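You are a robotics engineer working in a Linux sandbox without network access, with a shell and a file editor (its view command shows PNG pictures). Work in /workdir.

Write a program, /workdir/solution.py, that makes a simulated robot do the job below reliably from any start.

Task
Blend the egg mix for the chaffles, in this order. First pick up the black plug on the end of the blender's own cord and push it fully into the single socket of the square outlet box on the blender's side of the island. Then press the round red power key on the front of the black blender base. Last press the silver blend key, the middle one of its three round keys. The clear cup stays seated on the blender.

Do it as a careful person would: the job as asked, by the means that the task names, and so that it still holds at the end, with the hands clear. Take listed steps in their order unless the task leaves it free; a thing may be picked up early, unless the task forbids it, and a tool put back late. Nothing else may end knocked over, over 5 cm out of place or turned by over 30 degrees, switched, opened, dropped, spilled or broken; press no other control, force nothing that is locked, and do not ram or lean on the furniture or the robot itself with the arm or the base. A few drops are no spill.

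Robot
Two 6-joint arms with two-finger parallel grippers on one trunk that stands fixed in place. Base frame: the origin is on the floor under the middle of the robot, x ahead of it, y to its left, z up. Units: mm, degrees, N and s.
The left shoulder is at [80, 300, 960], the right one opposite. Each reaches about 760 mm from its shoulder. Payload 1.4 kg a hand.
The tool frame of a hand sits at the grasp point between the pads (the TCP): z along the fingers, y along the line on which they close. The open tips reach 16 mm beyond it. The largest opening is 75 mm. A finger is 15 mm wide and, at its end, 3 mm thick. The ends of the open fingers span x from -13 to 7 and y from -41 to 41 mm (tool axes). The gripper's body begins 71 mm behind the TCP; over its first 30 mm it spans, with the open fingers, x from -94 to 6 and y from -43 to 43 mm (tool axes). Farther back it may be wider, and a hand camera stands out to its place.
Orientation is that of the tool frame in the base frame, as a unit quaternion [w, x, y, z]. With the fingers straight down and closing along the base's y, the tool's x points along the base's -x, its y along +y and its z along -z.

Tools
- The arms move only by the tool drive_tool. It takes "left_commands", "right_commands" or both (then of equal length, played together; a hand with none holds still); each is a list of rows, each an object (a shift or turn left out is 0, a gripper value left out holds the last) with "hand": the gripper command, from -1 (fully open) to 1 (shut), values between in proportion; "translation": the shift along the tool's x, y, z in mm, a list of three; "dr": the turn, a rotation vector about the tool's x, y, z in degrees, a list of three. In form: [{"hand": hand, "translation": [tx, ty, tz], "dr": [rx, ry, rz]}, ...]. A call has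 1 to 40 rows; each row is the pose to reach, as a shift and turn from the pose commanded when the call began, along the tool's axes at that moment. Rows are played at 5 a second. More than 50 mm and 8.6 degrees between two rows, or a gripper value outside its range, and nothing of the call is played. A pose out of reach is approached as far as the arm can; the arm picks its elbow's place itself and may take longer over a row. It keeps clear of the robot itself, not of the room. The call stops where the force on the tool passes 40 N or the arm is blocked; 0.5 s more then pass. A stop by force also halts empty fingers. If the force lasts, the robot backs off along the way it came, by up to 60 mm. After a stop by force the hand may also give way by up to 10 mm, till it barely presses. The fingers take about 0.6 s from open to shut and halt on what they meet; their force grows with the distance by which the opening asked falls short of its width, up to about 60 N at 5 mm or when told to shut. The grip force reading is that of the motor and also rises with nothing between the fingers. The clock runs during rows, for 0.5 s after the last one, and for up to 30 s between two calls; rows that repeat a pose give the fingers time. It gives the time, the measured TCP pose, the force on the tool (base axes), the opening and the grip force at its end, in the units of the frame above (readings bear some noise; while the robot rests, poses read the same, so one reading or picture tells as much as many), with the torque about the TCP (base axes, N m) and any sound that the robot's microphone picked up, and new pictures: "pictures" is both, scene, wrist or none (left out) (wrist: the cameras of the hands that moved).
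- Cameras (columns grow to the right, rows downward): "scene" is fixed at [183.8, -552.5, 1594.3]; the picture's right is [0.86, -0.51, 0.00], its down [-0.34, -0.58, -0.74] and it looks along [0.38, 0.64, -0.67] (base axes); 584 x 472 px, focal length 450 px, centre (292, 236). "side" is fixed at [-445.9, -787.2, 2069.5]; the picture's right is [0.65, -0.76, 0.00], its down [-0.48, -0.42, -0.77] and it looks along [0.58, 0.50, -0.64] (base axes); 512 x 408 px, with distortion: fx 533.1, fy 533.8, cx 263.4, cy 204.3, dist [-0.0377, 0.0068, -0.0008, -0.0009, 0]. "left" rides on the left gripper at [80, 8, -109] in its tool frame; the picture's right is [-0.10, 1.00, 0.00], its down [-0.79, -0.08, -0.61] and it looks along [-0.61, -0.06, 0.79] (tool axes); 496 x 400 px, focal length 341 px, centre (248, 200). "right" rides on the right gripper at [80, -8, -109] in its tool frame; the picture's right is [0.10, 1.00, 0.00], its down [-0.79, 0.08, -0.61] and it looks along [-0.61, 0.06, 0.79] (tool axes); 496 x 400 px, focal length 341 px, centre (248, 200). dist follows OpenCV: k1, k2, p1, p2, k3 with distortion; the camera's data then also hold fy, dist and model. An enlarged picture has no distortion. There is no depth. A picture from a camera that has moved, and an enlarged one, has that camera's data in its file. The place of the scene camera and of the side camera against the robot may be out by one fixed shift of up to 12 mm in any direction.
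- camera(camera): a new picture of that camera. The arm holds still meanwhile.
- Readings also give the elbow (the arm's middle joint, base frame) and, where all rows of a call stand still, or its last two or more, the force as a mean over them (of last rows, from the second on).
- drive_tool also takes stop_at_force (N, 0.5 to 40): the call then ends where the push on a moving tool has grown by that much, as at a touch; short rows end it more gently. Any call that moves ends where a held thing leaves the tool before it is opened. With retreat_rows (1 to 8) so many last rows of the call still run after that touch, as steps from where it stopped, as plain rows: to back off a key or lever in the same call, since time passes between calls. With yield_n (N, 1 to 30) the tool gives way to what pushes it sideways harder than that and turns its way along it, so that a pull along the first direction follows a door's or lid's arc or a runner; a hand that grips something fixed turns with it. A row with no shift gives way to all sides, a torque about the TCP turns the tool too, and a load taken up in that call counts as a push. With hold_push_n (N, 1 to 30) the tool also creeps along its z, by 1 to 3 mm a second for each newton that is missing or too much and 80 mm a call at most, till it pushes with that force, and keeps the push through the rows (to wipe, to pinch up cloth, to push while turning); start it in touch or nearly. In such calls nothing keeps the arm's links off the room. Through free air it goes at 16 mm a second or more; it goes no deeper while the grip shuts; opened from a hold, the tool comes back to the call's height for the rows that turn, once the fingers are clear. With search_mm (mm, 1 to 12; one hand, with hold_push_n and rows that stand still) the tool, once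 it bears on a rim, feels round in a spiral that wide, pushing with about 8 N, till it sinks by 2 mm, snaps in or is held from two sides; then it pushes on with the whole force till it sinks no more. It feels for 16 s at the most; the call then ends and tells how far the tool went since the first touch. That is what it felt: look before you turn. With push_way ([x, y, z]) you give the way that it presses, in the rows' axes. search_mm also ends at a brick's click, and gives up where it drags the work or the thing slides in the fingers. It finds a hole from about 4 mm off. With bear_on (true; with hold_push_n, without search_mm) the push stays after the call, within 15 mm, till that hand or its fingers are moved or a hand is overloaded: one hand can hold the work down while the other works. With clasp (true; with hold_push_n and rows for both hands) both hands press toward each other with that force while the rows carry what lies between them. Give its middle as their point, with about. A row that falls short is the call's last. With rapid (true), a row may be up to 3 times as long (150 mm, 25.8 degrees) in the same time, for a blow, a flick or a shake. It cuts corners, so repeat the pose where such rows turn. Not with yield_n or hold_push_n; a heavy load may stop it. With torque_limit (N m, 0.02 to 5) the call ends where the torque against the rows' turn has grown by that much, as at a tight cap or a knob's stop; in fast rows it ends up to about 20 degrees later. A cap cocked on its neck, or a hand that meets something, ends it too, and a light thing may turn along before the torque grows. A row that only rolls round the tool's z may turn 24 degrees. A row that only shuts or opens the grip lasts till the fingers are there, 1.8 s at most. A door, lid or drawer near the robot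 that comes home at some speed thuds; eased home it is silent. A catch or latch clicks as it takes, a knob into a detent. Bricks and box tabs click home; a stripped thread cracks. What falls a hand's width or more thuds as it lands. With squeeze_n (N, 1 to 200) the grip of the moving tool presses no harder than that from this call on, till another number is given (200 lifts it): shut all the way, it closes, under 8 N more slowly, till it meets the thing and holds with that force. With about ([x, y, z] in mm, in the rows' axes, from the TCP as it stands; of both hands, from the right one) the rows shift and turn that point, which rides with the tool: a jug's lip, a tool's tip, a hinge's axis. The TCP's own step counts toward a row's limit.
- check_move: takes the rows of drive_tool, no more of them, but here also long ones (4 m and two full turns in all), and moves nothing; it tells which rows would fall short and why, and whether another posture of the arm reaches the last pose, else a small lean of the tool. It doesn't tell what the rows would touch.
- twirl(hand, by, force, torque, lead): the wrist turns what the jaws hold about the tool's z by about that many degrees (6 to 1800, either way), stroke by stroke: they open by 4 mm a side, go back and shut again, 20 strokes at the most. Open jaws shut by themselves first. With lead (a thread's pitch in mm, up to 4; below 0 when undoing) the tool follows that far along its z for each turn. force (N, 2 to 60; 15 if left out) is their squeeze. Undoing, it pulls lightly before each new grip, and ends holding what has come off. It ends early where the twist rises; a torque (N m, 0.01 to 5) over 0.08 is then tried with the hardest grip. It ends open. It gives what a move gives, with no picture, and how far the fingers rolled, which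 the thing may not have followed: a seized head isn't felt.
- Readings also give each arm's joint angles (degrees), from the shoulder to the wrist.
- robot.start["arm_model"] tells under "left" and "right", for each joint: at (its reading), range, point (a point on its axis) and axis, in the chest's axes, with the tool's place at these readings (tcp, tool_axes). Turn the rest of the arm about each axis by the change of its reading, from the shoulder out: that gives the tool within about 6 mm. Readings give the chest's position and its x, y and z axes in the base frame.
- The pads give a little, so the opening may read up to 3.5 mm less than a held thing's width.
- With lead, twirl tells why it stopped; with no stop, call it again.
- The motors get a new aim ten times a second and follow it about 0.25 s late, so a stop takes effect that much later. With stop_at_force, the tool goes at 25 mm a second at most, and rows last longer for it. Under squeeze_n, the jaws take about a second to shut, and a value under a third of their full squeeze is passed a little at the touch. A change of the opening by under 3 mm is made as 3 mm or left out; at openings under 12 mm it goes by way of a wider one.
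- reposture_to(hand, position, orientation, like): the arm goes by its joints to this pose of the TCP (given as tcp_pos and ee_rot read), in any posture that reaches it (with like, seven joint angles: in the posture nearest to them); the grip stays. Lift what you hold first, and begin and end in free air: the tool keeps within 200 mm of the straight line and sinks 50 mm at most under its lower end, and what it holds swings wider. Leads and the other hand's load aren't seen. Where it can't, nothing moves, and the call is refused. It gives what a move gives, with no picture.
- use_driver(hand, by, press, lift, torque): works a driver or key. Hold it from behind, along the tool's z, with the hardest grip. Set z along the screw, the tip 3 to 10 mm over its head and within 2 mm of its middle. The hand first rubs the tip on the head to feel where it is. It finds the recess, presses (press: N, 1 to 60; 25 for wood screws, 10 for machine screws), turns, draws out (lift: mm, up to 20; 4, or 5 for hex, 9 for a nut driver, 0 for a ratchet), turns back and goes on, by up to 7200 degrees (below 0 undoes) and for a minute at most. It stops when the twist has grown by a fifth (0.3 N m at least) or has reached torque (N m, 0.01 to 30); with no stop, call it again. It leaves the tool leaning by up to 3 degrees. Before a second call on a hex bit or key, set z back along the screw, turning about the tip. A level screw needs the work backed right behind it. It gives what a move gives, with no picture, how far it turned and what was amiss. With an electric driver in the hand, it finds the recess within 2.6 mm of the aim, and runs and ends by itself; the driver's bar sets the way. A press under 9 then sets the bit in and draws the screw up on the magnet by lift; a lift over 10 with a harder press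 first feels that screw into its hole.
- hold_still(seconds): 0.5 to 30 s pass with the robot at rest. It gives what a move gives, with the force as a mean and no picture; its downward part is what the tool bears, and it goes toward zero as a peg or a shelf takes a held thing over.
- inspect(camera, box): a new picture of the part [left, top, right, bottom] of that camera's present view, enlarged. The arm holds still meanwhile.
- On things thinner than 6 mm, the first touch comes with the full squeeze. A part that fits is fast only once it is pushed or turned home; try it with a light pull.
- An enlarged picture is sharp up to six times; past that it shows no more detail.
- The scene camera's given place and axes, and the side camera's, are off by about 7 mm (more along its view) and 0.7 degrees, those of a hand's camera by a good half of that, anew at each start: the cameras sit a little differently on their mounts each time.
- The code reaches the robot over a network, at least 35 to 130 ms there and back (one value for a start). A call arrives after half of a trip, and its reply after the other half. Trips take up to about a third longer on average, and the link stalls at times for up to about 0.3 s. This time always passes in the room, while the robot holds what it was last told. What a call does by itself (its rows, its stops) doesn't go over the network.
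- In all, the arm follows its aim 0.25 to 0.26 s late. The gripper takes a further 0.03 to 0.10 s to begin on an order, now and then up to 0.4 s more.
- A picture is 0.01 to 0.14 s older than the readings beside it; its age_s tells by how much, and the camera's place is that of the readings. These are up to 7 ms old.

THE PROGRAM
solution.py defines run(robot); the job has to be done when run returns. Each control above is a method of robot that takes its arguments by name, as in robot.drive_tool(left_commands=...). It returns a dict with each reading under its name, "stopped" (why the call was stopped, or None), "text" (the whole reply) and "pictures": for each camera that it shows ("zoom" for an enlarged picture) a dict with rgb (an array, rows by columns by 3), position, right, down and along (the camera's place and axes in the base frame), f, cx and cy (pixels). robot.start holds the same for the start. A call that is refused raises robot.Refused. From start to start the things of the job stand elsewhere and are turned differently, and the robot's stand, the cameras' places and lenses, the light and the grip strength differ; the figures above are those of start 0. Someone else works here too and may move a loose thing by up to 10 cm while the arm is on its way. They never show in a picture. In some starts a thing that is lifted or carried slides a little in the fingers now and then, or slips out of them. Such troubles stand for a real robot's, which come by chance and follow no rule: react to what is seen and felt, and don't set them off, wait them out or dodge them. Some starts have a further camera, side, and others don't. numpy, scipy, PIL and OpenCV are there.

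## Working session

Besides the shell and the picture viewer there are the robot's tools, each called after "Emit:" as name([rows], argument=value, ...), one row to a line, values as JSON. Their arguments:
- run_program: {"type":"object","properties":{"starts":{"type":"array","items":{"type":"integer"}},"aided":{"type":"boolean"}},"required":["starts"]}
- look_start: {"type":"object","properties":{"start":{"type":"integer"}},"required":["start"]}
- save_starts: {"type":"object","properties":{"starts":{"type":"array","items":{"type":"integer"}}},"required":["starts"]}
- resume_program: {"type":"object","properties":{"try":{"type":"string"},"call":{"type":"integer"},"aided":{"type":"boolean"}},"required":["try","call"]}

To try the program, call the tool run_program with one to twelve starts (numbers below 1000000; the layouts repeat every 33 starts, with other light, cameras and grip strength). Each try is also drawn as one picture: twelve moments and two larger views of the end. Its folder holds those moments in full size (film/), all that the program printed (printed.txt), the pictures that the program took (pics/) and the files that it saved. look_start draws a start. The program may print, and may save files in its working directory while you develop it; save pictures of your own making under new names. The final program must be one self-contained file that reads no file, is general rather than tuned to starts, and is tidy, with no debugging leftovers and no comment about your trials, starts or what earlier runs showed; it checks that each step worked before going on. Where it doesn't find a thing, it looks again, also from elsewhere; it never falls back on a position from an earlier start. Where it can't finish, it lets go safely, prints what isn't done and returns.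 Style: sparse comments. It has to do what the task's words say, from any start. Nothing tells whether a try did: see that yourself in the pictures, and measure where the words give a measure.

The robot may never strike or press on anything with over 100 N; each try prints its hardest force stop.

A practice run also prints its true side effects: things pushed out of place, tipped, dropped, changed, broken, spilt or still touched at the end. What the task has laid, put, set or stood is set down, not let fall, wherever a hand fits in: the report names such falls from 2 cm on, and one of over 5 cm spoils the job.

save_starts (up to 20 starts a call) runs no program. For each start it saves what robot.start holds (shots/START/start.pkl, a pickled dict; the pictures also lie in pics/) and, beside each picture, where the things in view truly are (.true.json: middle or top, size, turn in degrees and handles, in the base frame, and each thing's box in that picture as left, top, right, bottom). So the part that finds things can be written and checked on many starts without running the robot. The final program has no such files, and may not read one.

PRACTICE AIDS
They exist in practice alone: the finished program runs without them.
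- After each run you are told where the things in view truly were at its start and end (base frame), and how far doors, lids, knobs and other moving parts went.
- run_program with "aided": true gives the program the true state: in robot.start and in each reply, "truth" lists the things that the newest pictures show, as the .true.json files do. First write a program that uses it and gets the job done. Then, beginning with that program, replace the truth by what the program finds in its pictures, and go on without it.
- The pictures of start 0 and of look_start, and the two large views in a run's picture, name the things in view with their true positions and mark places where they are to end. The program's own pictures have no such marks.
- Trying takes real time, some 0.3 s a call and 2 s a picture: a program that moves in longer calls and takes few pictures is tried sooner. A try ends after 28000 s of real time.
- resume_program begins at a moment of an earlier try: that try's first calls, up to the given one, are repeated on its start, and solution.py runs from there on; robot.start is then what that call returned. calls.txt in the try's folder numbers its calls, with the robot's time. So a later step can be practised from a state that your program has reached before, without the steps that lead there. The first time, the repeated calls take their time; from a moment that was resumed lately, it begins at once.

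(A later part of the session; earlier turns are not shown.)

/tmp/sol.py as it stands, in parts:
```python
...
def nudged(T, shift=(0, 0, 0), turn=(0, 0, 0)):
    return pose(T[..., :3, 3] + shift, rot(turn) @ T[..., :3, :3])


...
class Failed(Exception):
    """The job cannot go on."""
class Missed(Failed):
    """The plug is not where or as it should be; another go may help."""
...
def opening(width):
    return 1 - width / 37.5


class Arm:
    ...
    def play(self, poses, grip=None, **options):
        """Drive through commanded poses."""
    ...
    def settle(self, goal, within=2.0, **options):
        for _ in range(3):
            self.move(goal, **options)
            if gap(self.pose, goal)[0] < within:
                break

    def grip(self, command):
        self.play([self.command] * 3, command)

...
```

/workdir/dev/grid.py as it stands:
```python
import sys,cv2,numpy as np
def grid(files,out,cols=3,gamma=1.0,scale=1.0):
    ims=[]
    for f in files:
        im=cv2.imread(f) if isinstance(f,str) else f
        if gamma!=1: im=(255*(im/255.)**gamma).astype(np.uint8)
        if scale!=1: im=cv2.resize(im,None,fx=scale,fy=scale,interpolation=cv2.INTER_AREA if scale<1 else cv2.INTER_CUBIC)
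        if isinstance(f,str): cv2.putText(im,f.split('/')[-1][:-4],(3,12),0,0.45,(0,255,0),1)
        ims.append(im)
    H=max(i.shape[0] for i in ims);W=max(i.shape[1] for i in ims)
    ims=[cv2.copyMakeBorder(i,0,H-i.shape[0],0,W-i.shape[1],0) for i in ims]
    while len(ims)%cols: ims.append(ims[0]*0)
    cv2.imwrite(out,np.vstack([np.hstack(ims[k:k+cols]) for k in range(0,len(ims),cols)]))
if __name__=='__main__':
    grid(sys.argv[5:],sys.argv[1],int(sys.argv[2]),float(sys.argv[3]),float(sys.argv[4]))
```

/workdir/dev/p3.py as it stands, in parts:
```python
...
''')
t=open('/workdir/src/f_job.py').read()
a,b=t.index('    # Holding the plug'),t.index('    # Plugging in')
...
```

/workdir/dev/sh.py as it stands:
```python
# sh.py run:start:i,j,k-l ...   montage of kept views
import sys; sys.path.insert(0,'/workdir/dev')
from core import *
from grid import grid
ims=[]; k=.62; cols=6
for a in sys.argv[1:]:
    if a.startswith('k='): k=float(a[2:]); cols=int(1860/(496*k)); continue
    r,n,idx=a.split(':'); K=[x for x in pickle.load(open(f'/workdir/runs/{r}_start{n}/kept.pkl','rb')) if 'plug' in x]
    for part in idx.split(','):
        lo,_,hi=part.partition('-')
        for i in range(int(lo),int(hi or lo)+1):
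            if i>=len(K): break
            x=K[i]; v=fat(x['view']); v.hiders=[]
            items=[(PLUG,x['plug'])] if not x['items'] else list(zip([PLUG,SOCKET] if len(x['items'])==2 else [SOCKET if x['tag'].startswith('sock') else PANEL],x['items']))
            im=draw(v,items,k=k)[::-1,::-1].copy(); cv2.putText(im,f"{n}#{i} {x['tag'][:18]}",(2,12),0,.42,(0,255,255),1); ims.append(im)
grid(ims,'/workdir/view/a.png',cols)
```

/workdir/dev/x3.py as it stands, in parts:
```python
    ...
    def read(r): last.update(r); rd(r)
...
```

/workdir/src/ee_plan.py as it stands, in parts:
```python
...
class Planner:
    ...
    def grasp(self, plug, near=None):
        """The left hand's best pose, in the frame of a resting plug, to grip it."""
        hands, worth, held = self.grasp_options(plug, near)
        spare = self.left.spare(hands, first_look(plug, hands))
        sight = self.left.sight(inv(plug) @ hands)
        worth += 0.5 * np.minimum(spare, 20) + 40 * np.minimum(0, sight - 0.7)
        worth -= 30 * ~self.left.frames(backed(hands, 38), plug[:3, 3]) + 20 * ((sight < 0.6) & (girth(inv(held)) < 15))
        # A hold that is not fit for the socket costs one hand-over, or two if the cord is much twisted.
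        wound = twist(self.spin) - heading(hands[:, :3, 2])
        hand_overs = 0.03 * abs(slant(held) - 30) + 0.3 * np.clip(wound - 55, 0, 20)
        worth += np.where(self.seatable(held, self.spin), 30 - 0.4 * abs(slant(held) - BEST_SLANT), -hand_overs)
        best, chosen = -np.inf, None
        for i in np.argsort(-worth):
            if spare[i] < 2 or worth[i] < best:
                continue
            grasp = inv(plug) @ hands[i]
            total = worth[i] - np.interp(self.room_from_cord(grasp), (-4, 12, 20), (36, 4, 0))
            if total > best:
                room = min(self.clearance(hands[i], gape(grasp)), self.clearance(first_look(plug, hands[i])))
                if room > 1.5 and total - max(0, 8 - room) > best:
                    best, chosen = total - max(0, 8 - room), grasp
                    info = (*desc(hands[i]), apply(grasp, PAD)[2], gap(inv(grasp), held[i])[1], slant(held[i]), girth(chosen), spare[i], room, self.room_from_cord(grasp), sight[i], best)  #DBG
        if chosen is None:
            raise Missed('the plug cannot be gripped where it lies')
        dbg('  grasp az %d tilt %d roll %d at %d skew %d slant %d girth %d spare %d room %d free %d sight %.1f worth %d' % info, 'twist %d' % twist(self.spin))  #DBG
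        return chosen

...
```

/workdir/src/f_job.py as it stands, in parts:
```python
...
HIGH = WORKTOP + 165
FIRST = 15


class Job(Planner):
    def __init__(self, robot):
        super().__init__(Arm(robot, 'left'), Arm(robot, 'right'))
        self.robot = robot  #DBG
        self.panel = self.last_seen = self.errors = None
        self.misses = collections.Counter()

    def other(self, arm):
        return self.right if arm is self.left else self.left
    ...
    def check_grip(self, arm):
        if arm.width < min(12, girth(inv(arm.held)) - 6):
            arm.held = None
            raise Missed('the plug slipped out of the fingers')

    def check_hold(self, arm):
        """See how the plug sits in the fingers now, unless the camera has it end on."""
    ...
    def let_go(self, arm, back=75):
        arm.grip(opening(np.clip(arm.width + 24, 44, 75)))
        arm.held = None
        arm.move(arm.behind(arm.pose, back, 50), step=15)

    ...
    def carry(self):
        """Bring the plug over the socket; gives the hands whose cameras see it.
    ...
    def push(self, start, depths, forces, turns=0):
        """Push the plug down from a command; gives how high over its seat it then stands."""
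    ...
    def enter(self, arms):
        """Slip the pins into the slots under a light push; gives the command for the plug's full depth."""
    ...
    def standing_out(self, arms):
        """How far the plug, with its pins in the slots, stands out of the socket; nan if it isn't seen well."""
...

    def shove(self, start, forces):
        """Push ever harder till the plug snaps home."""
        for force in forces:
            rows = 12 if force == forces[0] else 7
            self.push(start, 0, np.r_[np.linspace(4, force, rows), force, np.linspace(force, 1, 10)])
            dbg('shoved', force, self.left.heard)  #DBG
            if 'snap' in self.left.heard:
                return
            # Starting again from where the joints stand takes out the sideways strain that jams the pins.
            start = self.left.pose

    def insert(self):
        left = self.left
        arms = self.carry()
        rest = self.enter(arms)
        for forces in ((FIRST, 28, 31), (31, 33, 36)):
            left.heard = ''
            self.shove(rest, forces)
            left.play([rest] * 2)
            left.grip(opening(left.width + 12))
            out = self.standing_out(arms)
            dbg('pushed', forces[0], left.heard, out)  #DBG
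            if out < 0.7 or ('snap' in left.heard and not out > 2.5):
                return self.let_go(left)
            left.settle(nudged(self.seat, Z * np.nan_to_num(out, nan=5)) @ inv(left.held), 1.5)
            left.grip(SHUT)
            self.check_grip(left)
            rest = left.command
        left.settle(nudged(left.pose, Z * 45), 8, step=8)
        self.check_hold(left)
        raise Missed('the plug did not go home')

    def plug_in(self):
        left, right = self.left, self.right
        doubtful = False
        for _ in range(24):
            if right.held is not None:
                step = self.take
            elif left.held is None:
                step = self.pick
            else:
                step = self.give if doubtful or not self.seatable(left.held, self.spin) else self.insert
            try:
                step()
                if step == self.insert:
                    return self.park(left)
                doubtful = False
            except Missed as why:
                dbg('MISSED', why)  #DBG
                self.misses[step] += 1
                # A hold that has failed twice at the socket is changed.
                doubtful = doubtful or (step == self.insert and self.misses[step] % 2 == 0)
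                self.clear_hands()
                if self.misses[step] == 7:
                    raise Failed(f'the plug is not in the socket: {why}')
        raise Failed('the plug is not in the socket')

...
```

```bash
cd /workdir; grep -v "guess" runs/058_start343/dbg.txt | cut -c1-185 | awk '/#37 both/{p=1} p' | head -48; cd dev; python sh.py k=.7 058:343:42-50
```

```text
203s #37 both 0.74 rel [-0.6  4.3 31.7] yaw 2.9 lean [ 2.2 -0.1] | true [-0.   4.2 31.5] 140.0 3
203s #38 both 0.72 rel [-0.6  4.3 31.7] yaw 2.9 lean [ 2.2 -0.1] | true [-0.   4.2 31.5] 140.0 3
209s #39 both 0.75 rel [ 2.9 -1.8 35.7] yaw 0.3 lean [ 0.1 -0.3] | true [ 2.1 -2.1 35.5] 137.0 1
209s #40 both 0.68 rel [ 2.9 -1.8 35.7] yaw 0.3 lean [ 0.1 -0.3] | true [ 2.1 -2.1 35.5] 137.0 1
212s #41 both 0.72 rel [ 1.2  0.8 26.6] yaw 0.8 lean [-0.  -0.6] | true [ 0.7  0.7 26.5] 136.0 1
212s #42 both 0.74 rel [ 1.2  0.8 26.6] yaw 0.8 lean [-0.  -0.6] | true [ 0.7  0.7 26.5] 136.0 1
215s #43 both 0.73 rel [ 0.2 -0.7 21.7] yaw 0.6 lean [-0.1 -0.1] | true [ 0.  -1.4 21.5] 135.0 0
215s #44 both 0.77 rel [ 0.2 -0.7 21.7] yaw 0.6 lean [-0.1 -0.1] | true [ 0.  -1.4 21.5] 135.0 0
LAG left [ -4.5   3.7 -27.9   0.6   3.7   1. ] [-12.4  45.3  53.3  36.1  42.7 -38.4]
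219s  entered rel [ 0.2 -1.1 11.6] yaw 0.2 lean [-0.7 -0.1] | true [ 0.   0.  12.5] 135.0 1
shoved 15 
shoved 28 
STOP left stopped in row 9 (left hand): the arm was blocked; the commanded pose is now the measured one
shoved 31 
233s #45 sock right 0.69 [ 1.2 -0.5 -0.6 -0.  -0.  -0.3] 
233s #46 both out 0.62 nan rel [-0.2  0.   6.5] yaw 0.4 lean [-0.7  0.6] | true [-0.7  0.7  6.5] 135.0 1
233s #47 sock left 0.68 [-10.1   8.6  -0.1  -0.2  -0.    0.5] 
233s #48 both out 0.65 5.4 rel [0.  0.5 7.8] yaw -1.7 lean [ 0.5 -4.1] | true [-0.7  0.7  6.5] 135.0 1
pushed 15  5.42
STOP left stopped in row 14 (left hand): the arm was blocked (hand on something outside); the commanded pose is now the measured one
shoved 31 
STOP left stopped in row 9 (left hand): the arm was blocked (hand on something outside); the commanded pose is now the measured one
shoved 33 
STOP left stopped in row 8 (left hand): the arm was blocked (hand on something outside); the commanded pose is now the measured one
shoved 36 
254s #49 sock right 0.63 [ 1.2 -2.  -0.2 -0.1  0.  -0.2] 
254s #50 both out 0.62 nan rel [0.  0.2 6.5] yaw 0.5 lean [0.6 0.9] | true [0.  0.  6.5] 135.0 1
254s #51 sock left 0.68 [-14.4  11.5   1.1   0.1  -0.3  -4.9] 
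254s #52 both out 0.66 6.0 rel [0.5 1.4 6.6] yaw 0.0 lean [ 1.7 -2.4] | true [0.  0.  6.5] 135.0 1
pushed 31  5.98
LAG left [ 1.2 -6.4 24.3 -0.3 -5.1 -1.8] [-12.1  47.   51.2  38.2  42.8 -38.5]
LAG left [-0.4 -4.5 24.8  0.2 -5.3 -1.7] [-12.2  47.   51.2  37.5  42.8 -38.6]
LAG left [-0.  -3.4 28.6  0.2 -5.7 -1.7] [-12.2  46.6  52.5  37.1  43.1 -39.1]
LAG left [-0.6 -4.3 28.1 -0.1 -5.5 -1.5] [-12.2  46.5  52.4  37.1  43.3 -39.5]
LAG left [ -1.5  -5.5  69.7  -1.9 -10.4  -2.5] [-11.6  54.2  34.4  52.6  46.2 -40.4]
LAG left [ -2.6  -7.5 109.   -3.4 -16.3  -3.3] [-11.7  58.2  25.7  58.4  46.1 -40.6]
STOP left stopped in row 8 (left hand): the arm was blocked (hand on something outside); the commanded pose is now the measured one
272s #53 see left 0.68 0.47 off [  2.   -1.4  11.6 -21.8 -16.8   1.9] at [660.1 320.7 987. ] yaw -41 tilt 22 | true [661. 313. 981.] 135.0 3 ERR [-0.9  7.7  6. ] RAW [-2.8  9.4  9.8] [-
272s #54 see left 0.66 0.44 off [  2.   -2.1  11.8 -21.2 -16.5   2.4] at [660.8 319.8 986.8] yaw -41 tilt 22 | true [661. 313. 981.] 135.0 3 ERR [-0.2  6.8  5.8] RAW [-2.1  8.4  9.5] [-
MISSED the plug did not go home
STOP left stopped in row 10 (left hand): the force on the tool passed its limit at 40 N (the readings are from after the stop); the commanded pose is now the measured one
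LAG left [ 2.8 -4.  27.9  1.8 -5.  -2.3] [-12.7  50.1  42.8  46.   43.8 -36.4]
LAG left [ 5.8 -7.4 54.4  2.5 -9.3 -3.8] [-12.5  50.4  41.7  47.3  44.1 -38. ]
LAG left [  8.5 -10.5  79.3   3.  -14.2  -5. ] [-12.5  52.4  37.1  50.9  44.  -38.8]
293s #55 sock right 0.48 [ 0.6 -4.7  4.7 -1.   0.5  0.1] 
293s #56 sock right 0.55 [-0.   0.1 -0.4  0.7 -0.1 -0.6] 
293s #57 both 0.43 rel [-3.7 10.6  2.8] yaw -3.3 lean [-2.5  5.8] | true [-0.   1.4  7.5] 135.0 3
293s #58 both 0.55 rel [-3.7 10.6  2.8] yaw -3.3 lean [-2.5  5.8] | true [-0.   1.4  7.5] 135.0 3
```

View /workdir/view/a.png

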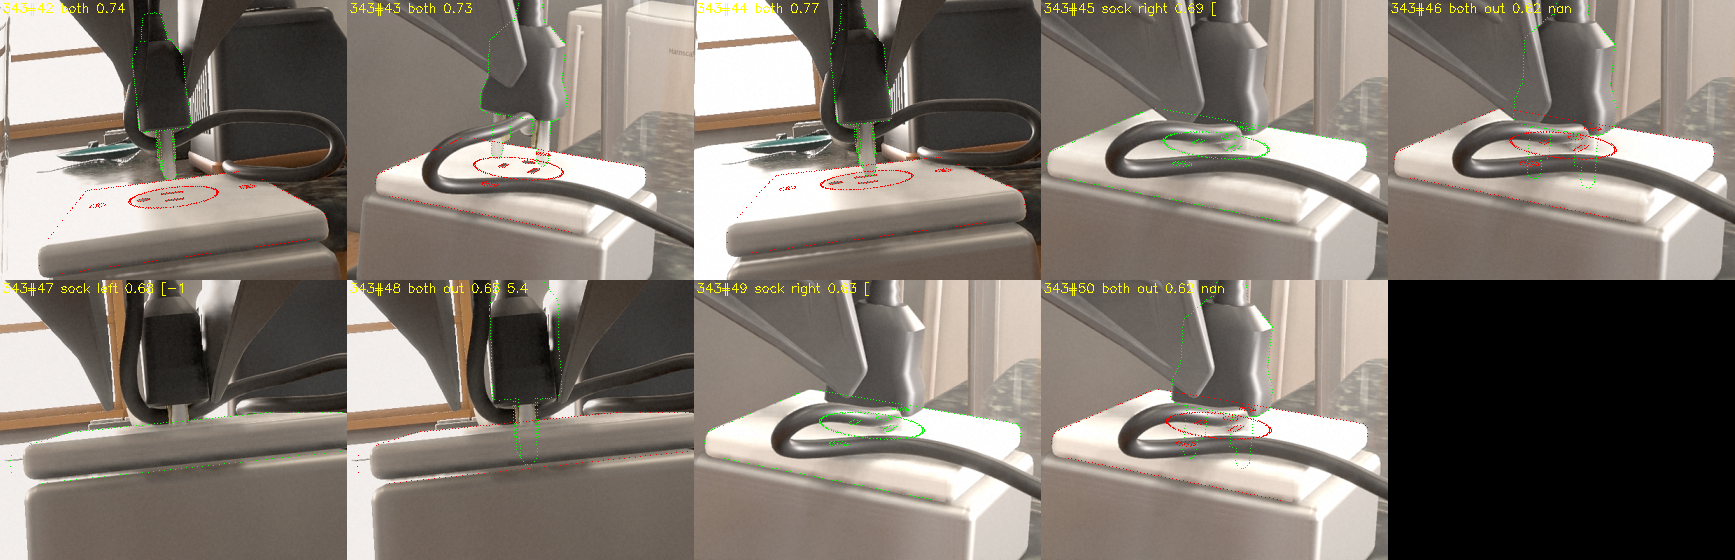

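```bash
cd /workdir/dev; python sh.py k=.7 058:343:20-22 058:343:26-28 058:343:33-38 058:376:6-8; sed -n 1,30p sh.py
```

```text
# sh.py run:start:i,j,k-l ...   montage of kept views
import sys; sys.path.insert(0,'/workdir/dev')
from core import *
from grid import grid
ims=[]; k=.62; cols=6
for a in sys.argv[1:]:
    if a.startswith('k='): k=float(a[2:]); cols=int(1860/(496*k)); continue
    r,n,idx=a.split(':'); K=[x for x in pickle.load(open(f'/workdir/runs/{r}_start{n}/kept.pkl','rb')) if 'plug' in x]
    for part in idx.split(','):
        lo,_,hi=part.partition('-')
        for i in range(int(lo),int(hi or lo)+1):
            if i>=len(K): break
            x=K[i]; v=fat(x['view']); v.hiders=[]
            items=[(PLUG,x['plug'])] if not x['items'] else list(zip([PLUG,SOCKET] if len(x['items'])==2 else [SOCKET if x['tag'].startswith('sock') else PANEL],x['items']))
            im=draw(v,items,k=k)[::-1,::-1].copy(); cv2.putText(im,f"{n}#{i} {x['tag'][:18]}",(2,12),0,.42,(0,255,255),1); ims.append(im)
grid(ims,'/workdir/view/a.png',cols)
```

View /workdir/view/a.png

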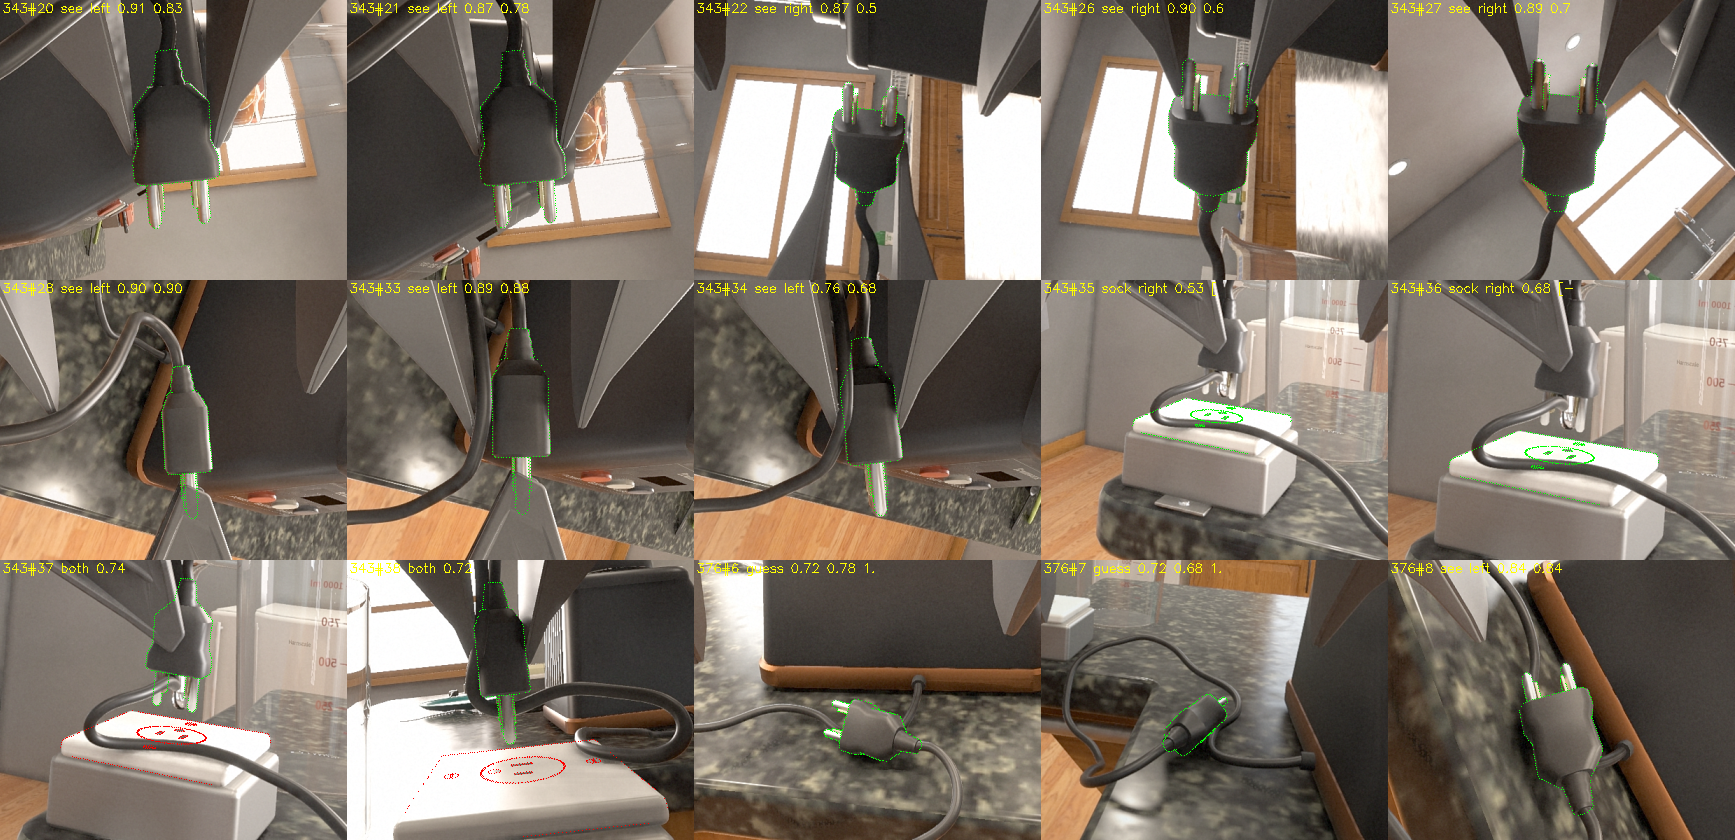

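```bash
cd /workdir; python - <<'EOF'
s=open('src/f_job.py').read()
a=s.index("    def shove(self, start, forces):"); b=s.index("    def plug_in(self):")
new='''    def shove(self, start, forces):
        """Push ever harder till the plug snaps home."""
        for force in forces:
            self.push(start, 0, np.r_[np.linspace(4, force, 7), force, np.linspace(force, 1, 10)])
            dbg('shoved', force, self.left.heard)  #DBG
            if 'snap' in self.left.heard:
                return
            # Starting again from where the joints stand takes out the sideways strain that jams the pins.
            start = self.left.pose

    def pull_out(self, start):
        for force in (8, 15, 22, 29):
            dbg('pull', force)  #DBG
            if self.push(start, -35, -np.r_[np.linspace(0, force, 6), np.linspace(force, 0, 8)]) > 22:
                return self.check_hold(self.left)
        self.let_go(self.left)
        raise Failed('the plug is stuck part way in the socket')

    def insert(self):
        left = self.left
        arms = self.carry()
        rest = self.enter(arms)
        for forces in ((15, 28, 31), (15, 32, 36)):
            if WEAK and not self.misses[self.insert]: forces = (17,)  #DBG
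            left.heard = ''
            self.shove(rest, forces)
            left.play([rest] * 2)
            left.grip(opening(left.width + 12))
            out = self.standing_out(arms)
            dbg('pushed', forces[-1], left.heard, out)  #DBG
            if out < 0.7 or ('snap' in left.heard and not out > 2.5):
                return self.let_go(left)
            left.settle(nudged(self.seat, Z * np.nan_to_num(out, nan=5)) @ inv(left.held), 1.5)
            left.grip(SHUT)
            self.check_grip(left)
            rest = left.command
        self.pull_out(rest)
        # The cord may be caught under the plug; a new hold frees it.
        self.doubtful = True
        raise Missed('the plug did not go home')

'''
s=s[:a]+new+s[b:]
s=s.replace("FIRST = 15\n","WEAK = True  #DBG\n")
s=s.replace("""        self.misses = collections.Counter()
""","""        self.misses = collections.Counter()
        self.doubtful = False       # whether the left hand's hold has failed at the socket
""")
s=s.replace("""        doubtful = False
        for _ in range(24):""","""        for _ in range(24):""")
s=s.replace("step = self.give if doubtful or not","step = self.give if self.doubtful or not")
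s=s.replace("""                doubtful = False
            except""","""                self.doubtful = False
            except""")
s=s.replace("""                # A hold that has failed twice at the socket is changed.
                doubtful = doubtful or (step == self.insert and self.misses[step] % 2 == 0)
""","""                self.doubtful |= step == self.insert and self.misses[step] % 2 == 0
""")
open('src/f_job.py','w').write(s)
s=open('src/ee_plan.py').read()
old="""                if room > 1.5 and total - max(0, 8 - room) > best:
                    best, chosen = total - max(0, 8 - room), grasp
"""
new="""                total -= np.interp(room, (-4, 1, 2, 8), (120, 60, 6, 0))
                if room > -4 and total > best:
                    best, chosen = total, grasp
"""
assert old in s
open('src/ee_plan.py','w').write(s.replace(old,new))
EOF
grep -n "doubtful" src/f_job.py
```

```text
13:        self.doubtful = False       # whether the left hand's hold has failed at the socket
468:        self.doubtful = True
479:                step = self.give if self.doubtful or not self.seatable(left.held, self.spin) else self.insert
484:                self.doubtful = False
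488:                self.doubtful |= step == self.insert and self.misses[step] % 2 == 0
```

Emit:
run_program(starts=[376,343,195,391,345,353], aided=true)

```text
start 376: the program ran to its end; ended at 395 s after 244 calls; force stops 0; side effects: none; picture: runs/059_start376/film.png
truly, at the start (base frame, mm): blender plug middle [669.0, 80.0, 947.0], turned -31.0 degrees; socket middle [660.0, 313.0, 948.0], turned 135.0 degrees; power key middle [691.0, -86.0, 1016.0], slid to -0.0 (shut 0.0, open 2.0); blend key middle [718.0, -110.0, 1016.0], slid to -0.0 (shut 0.0, open 2.0); blender cord middle [685.0, 137.0, 936.0]; pulse key middle [745.0, -134.0, 1016.0], slid to -0.0 (shut 0.0, open 2.0); measuring jug middle [783.0, 387.0, 986.0], turned 135.0 degrees
truly, at the end (base frame, mm): blender plug middle [660.0, 313.0, 974.0], turned 135.0 degrees; socket middle [660.0, 313.0, 948.0], turned 135.0 degrees; power key middle [691.0, -86.0, 1016.0], slid to -0.0 (shut 0.0, open 2.0); blend key middle [718.0, -110.0, 1016.0], slid to -0.0 (shut 0.0, open 2.0); pulse key middle [745.0, -134.0, 1016.0], slid to -0.0 (shut 0.0, open 2.0); blender cord middle [747.0, 187.0, 951.0]; measuring jug middle [783.0, 387.0, 986.0], turned 135.0 degrees
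truly, parts that move: power key slides from 0 (shut) to 2 (open) mm: -0 at the start, -0 to -0 on the way, -0 at the end; blend key slides from 0 (shut) to 2 (open) mm: -0 at the start, -0 to -0 on the way, -0 at the end; pulse key slides from 0 (shut) to 2 (open) mm: -0 at the start, -0 to -0 on the way, -0 at the end

start 343: the program ran to its end; ended at 446 s after 272 calls; force stops 0; side effects: none; picture: runs/059_start343/film.png
truly, at the start (base frame, mm): blender plug middle [669.0, 80.0, 947.0], turned -31.0 degrees; socket middle [660.0, 313.0, 948.0], turned 135.0 degrees; power key middle [691.0, -86.0, 1016.0], slid to -0.0 (shut 0.0, open 2.0); blend key middle [718.0, -110.0, 1016.0], slid to -0.0 (shut 0.0, open 2.0); blender cord middle [685.0, 137.0, 936.0]; pulse key middle [745.0, -134.0, 1016.0], slid to -0.0 (shut 0.0, open 2.0); measuring jug middle [783.0, 387.0, 986.0], turned 135.0 degrees
truly, at the end (base frame, mm): blender plug middle [660.0, 313.0, 974.0], turned 135.0 degrees; socket middle [660.0, 313.0, 948.0], turned 135.0 degrees; power key middle [691.0, -86.0, 1016.0], slid to -0.0 (shut 0.0, open 2.0); blend key middle [718.0, -110.0, 1016.0], slid to -0.0 (shut 0.0, open 2.0); pulse key middle [745.0, -134.0, 1016.0], slid to -0.0 (shut 0.0, open 2.0); blender cord middle [746.0, 187.0, 947.0]; measuring jug middle [783.0, 387.0, 986.0], turned 135.0 degrees
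truly, parts that move: power key slides from 0 (shut) to 2 (open) mm: -0 at the start, -0 to -0 on the way, -0 at the end; blend key slides from 0 (shut) to 2 (open) mm: -0 at the start, -0 to -0 on the way, -0 at the end; pulse key slides from 0 (shut) to 2 (open) mm: -0 at the start, -0 to -0 on the way, -0 at the end

start 195: the program ran to its end; ended at 245 s after 138 calls; force stops 0; side effects: none; picture: runs/059_start195/film.png
truly, at the start (base frame, mm): blender plug middle [640.0, 146.0, 947.0], turned 62.0 degrees; socket middle [589.0, 313.0, 948.0], turned 135.0 degrees; power key middle [620.0, -86.0, 1016.0], slid to -0.0 (shut 0.0, open 2.0); blend key middle [647.0, -110.0, 1016.0], slid to -0.0 (shut 0.0, open 2.0); blender cord middle [684.0, 120.0, 936.0]; measuring jug middle [712.0, 387.0, 986.0], turned 135.0 degrees; pulse key middle [674.0, -134.0, 1016.0], slid to -0.0 (shut 0.0, open 2.0); blender base middle [704.0, -38.0, 1020.0], turned 139.0 degrees
truly, at the end (base frame, mm): blender plug middle [589.0, 313.0, 974.0], turned 135.0 degrees; socket middle [589.0, 313.0, 948.0], turned 135.0 degrees; power key middle [620.0, -86.0, 1016.0], slid to -0.0 (shut 0.0, open 2.0); blend key middle [647.0, -110.0, 1016.0], slid to -0.0 (shut 0.0, open 2.0); blender cord middle [653.0, 198.0, 946.0]; pulse key middle [674.0, -134.0, 1016.0], slid to -0.0 (shut 0.0, open 2.0); measuring jug middle [712.0, 387.0, 986.0], turned 135.0 degrees; blender lid middle [721.0, -25.0, 1107.0], turned 139.0 degrees; blender base middle [704.0, -38.0, 1020.0], turned 139.0 degrees
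truly, parts that move: power key slides from 0 (shut) to 2 (open) mm: -0 at the start, -0 to -0 on the way, -0 at the end; blend key slides from 0 (shut) to 2 (open) mm: -0 at the start, -0 to -0 on the way, -0 at the end; pulse key slides from 0 (shut) to 2 (open) mm: -0 at the start, -0 to -0 on the way, -0 at the end

start 391: the program ran to its end; ended at 356 s after 215 calls; force stops 0; side effects: none; picture: runs/059_start391/film.png
truly, at the start (base frame, mm): blender plug middle [569.0, 7.0, 930.0], turned -109.0 degrees; socket middle [660.0, 313.0, 948.0], turned 135.0 degrees; power key middle [691.0, -86.0, 1016.0], slid to -0.0 (shut 0.0, open 2.0); blend key middle [718.0, -110.0, 1016.0], slid to -0.0 (shut 0.0, open 2.0); blender cord middle [631.0, 98.0, 890.0]; pulse key middle [745.0, -134.0, 1016.0], slid to -0.0 (shut 0.0, open 2.0); measuring jug middle [783.0, 387.0, 986.0], turned 135.0 degrees
truly, at the end (base frame, mm): blender plug middle [660.0, 313.0, 974.0], turned 135.0 degrees; socket middle [660.0, 313.0, 948.0], turned 135.0 degrees; power key middle [691.0, -86.0, 1016.0], slid to -0.0 (shut 0.0, open 2.0); blend key middle [718.0, -110.0, 1016.0], slid to -0.0 (shut 0.0, open 2.0); pulse key middle [745.0, -134.0, 1016.0], slid to -0.0 (shut 0.0, open 2.0); blender cord middle [739.0, 190.0, 947.0]; measuring jug middle [783.0, 387.0, 986.0], turned 135.0 degrees
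truly, parts that move: power key slides from 0 (shut) to 2 (open) mm: -0 at the start, -0 to -0 on the way, -0 at the end; blend key slides from 0 (shut) to 2 (open) mm: -0 at the start, -0 to -0 on the way, -0 at the end; pulse key slides from 0 (shut) to 2 (open) mm: -0 at the start, -0 to -0 on the way, -0 at the end

start 345: the program ran to its end; ended at 331 s after 196 calls; force stops 0; side effects: none; picture: runs/059_start345/film.png
truly, at the start (base frame, mm): blender plug middle [600.0, 139.0, 929.0], turned 33.0 degrees; socket middle [624.0, 349.0, 948.0], turned 135.0 degrees; power key middle [655.0, -51.0, 1016.0], slid to -0.0 (shut 0.0, open 2.0); blend key middle [682.0, -75.0, 1016.0], slid to -0.0 (shut 0.0, open 2.0); blender cord middle [669.0, 151.0, 928.0]; measuring jug middle [747.0, 422.0, 986.0], turned 135.0 degrees; pulse key middle [710.0, -98.0, 1016.0], slid to -0.0 (shut 0.0, open 2.0)
truly, at the end (base frame, mm): blender plug middle [624.0, 349.0, 974.0], turned 135.0 degrees; socket middle [624.0, 349.0, 948.0], turned 135.0 degrees; power key middle [655.0, -51.0, 1016.0], slid to -0.0 (shut 0.0, open 2.0); blend key middle [682.0, -75.0, 1016.0], slid to -0.0 (shut 0.0, open 2.0); blender cord middle [679.0, 225.0, 948.0]; pulse key middle [710.0, -98.0, 1016.0], slid to -0.0 (shut 0.0, open 2.0); measuring jug middle [747.0, 422.0, 986.0], turned 135.0 degrees
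truly, parts that move: power key slides from 0 (shut) to 2 (open) mm: -0 at the start, -0 to -0 on the way, -0 at the end; blend key slides from 0 (shut) to 2 (open) mm: -0 at the start, -0 to -0 on the way, -0 at the end; pulse key slides from 0 (shut) to 2 (open) mm: -0 at the start, -0 to -0 on the way, -0 at the end

start 353: the program ran to its end; ended at 322 s after 199 calls; force stops 0; side effects: none; picture: runs/059_start353/film.png
truly, at the start (base frame, mm): blender plug middle [550.0, 10.0, 947.0], turned -120.0 degrees; socket middle [589.0, 313.0, 948.0], turned 135.0 degrees; power key middle [620.0, -86.0, 1016.0], slid to -0.0 (shut 0.0, open 2.0); blend key middle [647.0, -110.0, 1016.0], slid to -0.0 (shut 0.0, open 2.0); blender cord middle [609.0, 104.0, 935.0]; measuring jug middle [712.0, 387.0, 986.0], turned 135.0 degrees; pulse key middle [674.0, -134.0, 1016.0], slid to -0.0 (shut 0.0, open 2.0); blender base middle [704.0, -38.0, 1020.0], turned 139.0 degrees
truly, at the end (base frame, mm): blender plug middle [589.0, 314.0, 974.0], turned 135.0 degrees; socket middle [589.0, 313.0, 948.0], turned 135.0 degrees; power key middle [620.0, -86.0, 1016.0], slid to -0.0 (shut 0.0, open 2.0); blend key middle [647.0, -110.0, 1016.0], slid to -0.0 (shut 0.0, open 2.0); blender cord middle [667.0, 180.0, 944.0]; pulse key middle [674.0, -134.0, 1016.0], slid to -0.0 (shut 0.0, open 2.0); measuring jug middle [712.0, 387.0, 986.0], turned 135.0 degrees; blender base middle [704.0, -38.0, 1020.0], turned 139.0 degrees; blender lid middle [721.0, -25.0, 1107.0], turned 139.0 degrees; blender cup middle [721.0, -25.0, 1195.0], turned 139.0 degrees
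truly, parts that move: power key slides from 0 (shut) to 2 (open) mm: -0 at the start, -0 to -0 on the way, -0 at the end; blend key slides from 0 (shut) to 2 (open) mm: -0 at the start, -0 to -0 on the way, -0 at the end; pulse key slides from 0 (shut) to 2 (open) mm: -0 at the start, -0 to -0 on the way, -0 at the end
```

```bash
cd /workdir; for d in runs/059_start*; do echo "${d##*start} $(grep "^pushed\|^shoved\|^pull\|^MISSED" $d/dbg.txt | sed 's/the plug//;s/shoved/s/' | tr '\n' '|')"; done; grep -h -A4 "^pull" runs/059_start{376,391,345}/dbg.txt | cut -c1-170 | head -40
```

```text
195 s 17 |pushed 17  4.09|s 17 |pushed 17  3.91|pull 8|MISSED  did not go home|s 15 |s 28 |s 31 snap|pushed 31 snap 0.12|
343 s 17 |pushed 17  4.92|s 17 |pushed 17  4.69|pull 8|pull 15|MISSED  did not go home|s 15 |s 28 snap|pushed 31 snap 0.09|
345 s 17 |pushed 17  4.71|s 17 |pushed 17  4.73|pull 8|MISSED  did not go home|s 15 |s 28 snap|pushed 31 snap 0.18|
353 s 17 |pushed 17  8.12|s 17 |pushed 17  5.45|pull 8|MISSED  did not go home|s 15 |s 28 snap|pushed 31 snap 0.09|
376 s 17 |pushed 17  6.08|s 17 |pushed 17  4.93|pull 8|MISSED  did not go home|s 15 |s 28 |s 31 snap|pushed 31 snap 0.12|
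391 s 17 |pushed 17  nan|s 17 |pushed 17  4.28|pull 8|MISSED  did not go home|s 15 |s 28 snap|pushed 31 snap -0.36|
pull 8
234s  entered rel [ 0.1 -3.7 52.9] yaw -0.2 lean [-0.7 -0.4] | true [-1.4 -2.8 53.5] 135.0 1
234s #48 see left 0.76 0.62 off [ 0.8 -0.6 -0.1 -0.8 -0.4  0. ] at [ 659.3  313.6 1026.3] yaw -44 tilt 1 | true [ 657.  312. 1027.] 135.0 1 ERR [ 2.3  1.6 -0.7] RAW [0.6 
   held [-3.7  0.6 17.8] 58.25 [0. 1. 0.] twist -92.26
MISSED the plug did not go home
--
pull 8
176s  entered rel [-1.3 -1.3 37.3] yaw 0.1 lean [-0.   0.7] | true [-4.2 -1.4 38.5] 135.0 1
176s #28 see left 0.81 0.68 off [ 0.5  0.9  0.8  1.4 -1.6 -1.8] at [ 661.6  307.5 1011.6] yaw -48 tilt 1 | true [ 656.  315. 1012.] 135.0 1 ERR [ 5.6 -7.5 -0.4] RAW [ 4.5
   held [-0.5 -0.6 18.9] 56.9 [-1. -0. -0.] twist -94.8
MISSED the plug did not go home
--
pull 8
179s  entered rel [ 0.4 -2.  51.1] yaw 0.1 lean [-0.8 -1.1] | true [-2.1 -2.1 50.5] 135.0 1
179s #31 see left 0.84 0.71 off [-1.3 -0.6 -0.4  0.4 -0.7 -1. ] at [ 625.   345.2 1024.3] yaw -46 tilt 2 | true [ 621.  349. 1024.] 135.0 1 ERR [ 4.  -3.8  0.3] RAW [0.7 
   held [-0.   3.4 19.7] 51.79 [-1. -0.  0.] twist -93.37
MISSED the plug did not go home
```

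```bash
cd /workdir; python - <<'EOF'
s=open('src/f_job.py').read()
s=s.replace("WEAK = True  #DBG\n","")
s=s.replace("            if WEAK and not self.misses[self.insert]: forces = (17,)  #DBG\n","")
s=s.replace("((15, 28, 31), (15, 32, 36))","((15, 28, 31, 34), (15, 32, 36))")
open('src/f_job.py','w').write(s)
EOF
cp -r src dev/src_v7; python dev/build.py; python dev/unused.py solution.py; awk 'length>120' solution.py | wc -l; wc -l solution.py; grep -n "DBG\|dbg\|truth\|open(" solution.py; python -c "import ast;ast.parse(open('solution.py').read())"; cp solution.py dev/solution_v3_built.py; python -c "print([(n,n%33) for n in range(430,463)])"
```

```text
1746 lines
unused def run
0
1746 solution.py
[(430, 1), (431, 2), (432, 3), (433, 4), (434, 5), (435, 6), (436, 7), (437, 8), (438, 9), (439, 10), (440, 11), (441, 12), (442, 13), (443, 14), (444, 15), (445, 16), (446, 17), (447, 18), (448, 19), (449, 20), (450, 21), (451, 22), (452, 23), (453, 24), (454, 25), (455, 26), (456, 27), (457, 28), (458, 29), (459, 30), (460, 31), (461, 32), (462, 0)]
```

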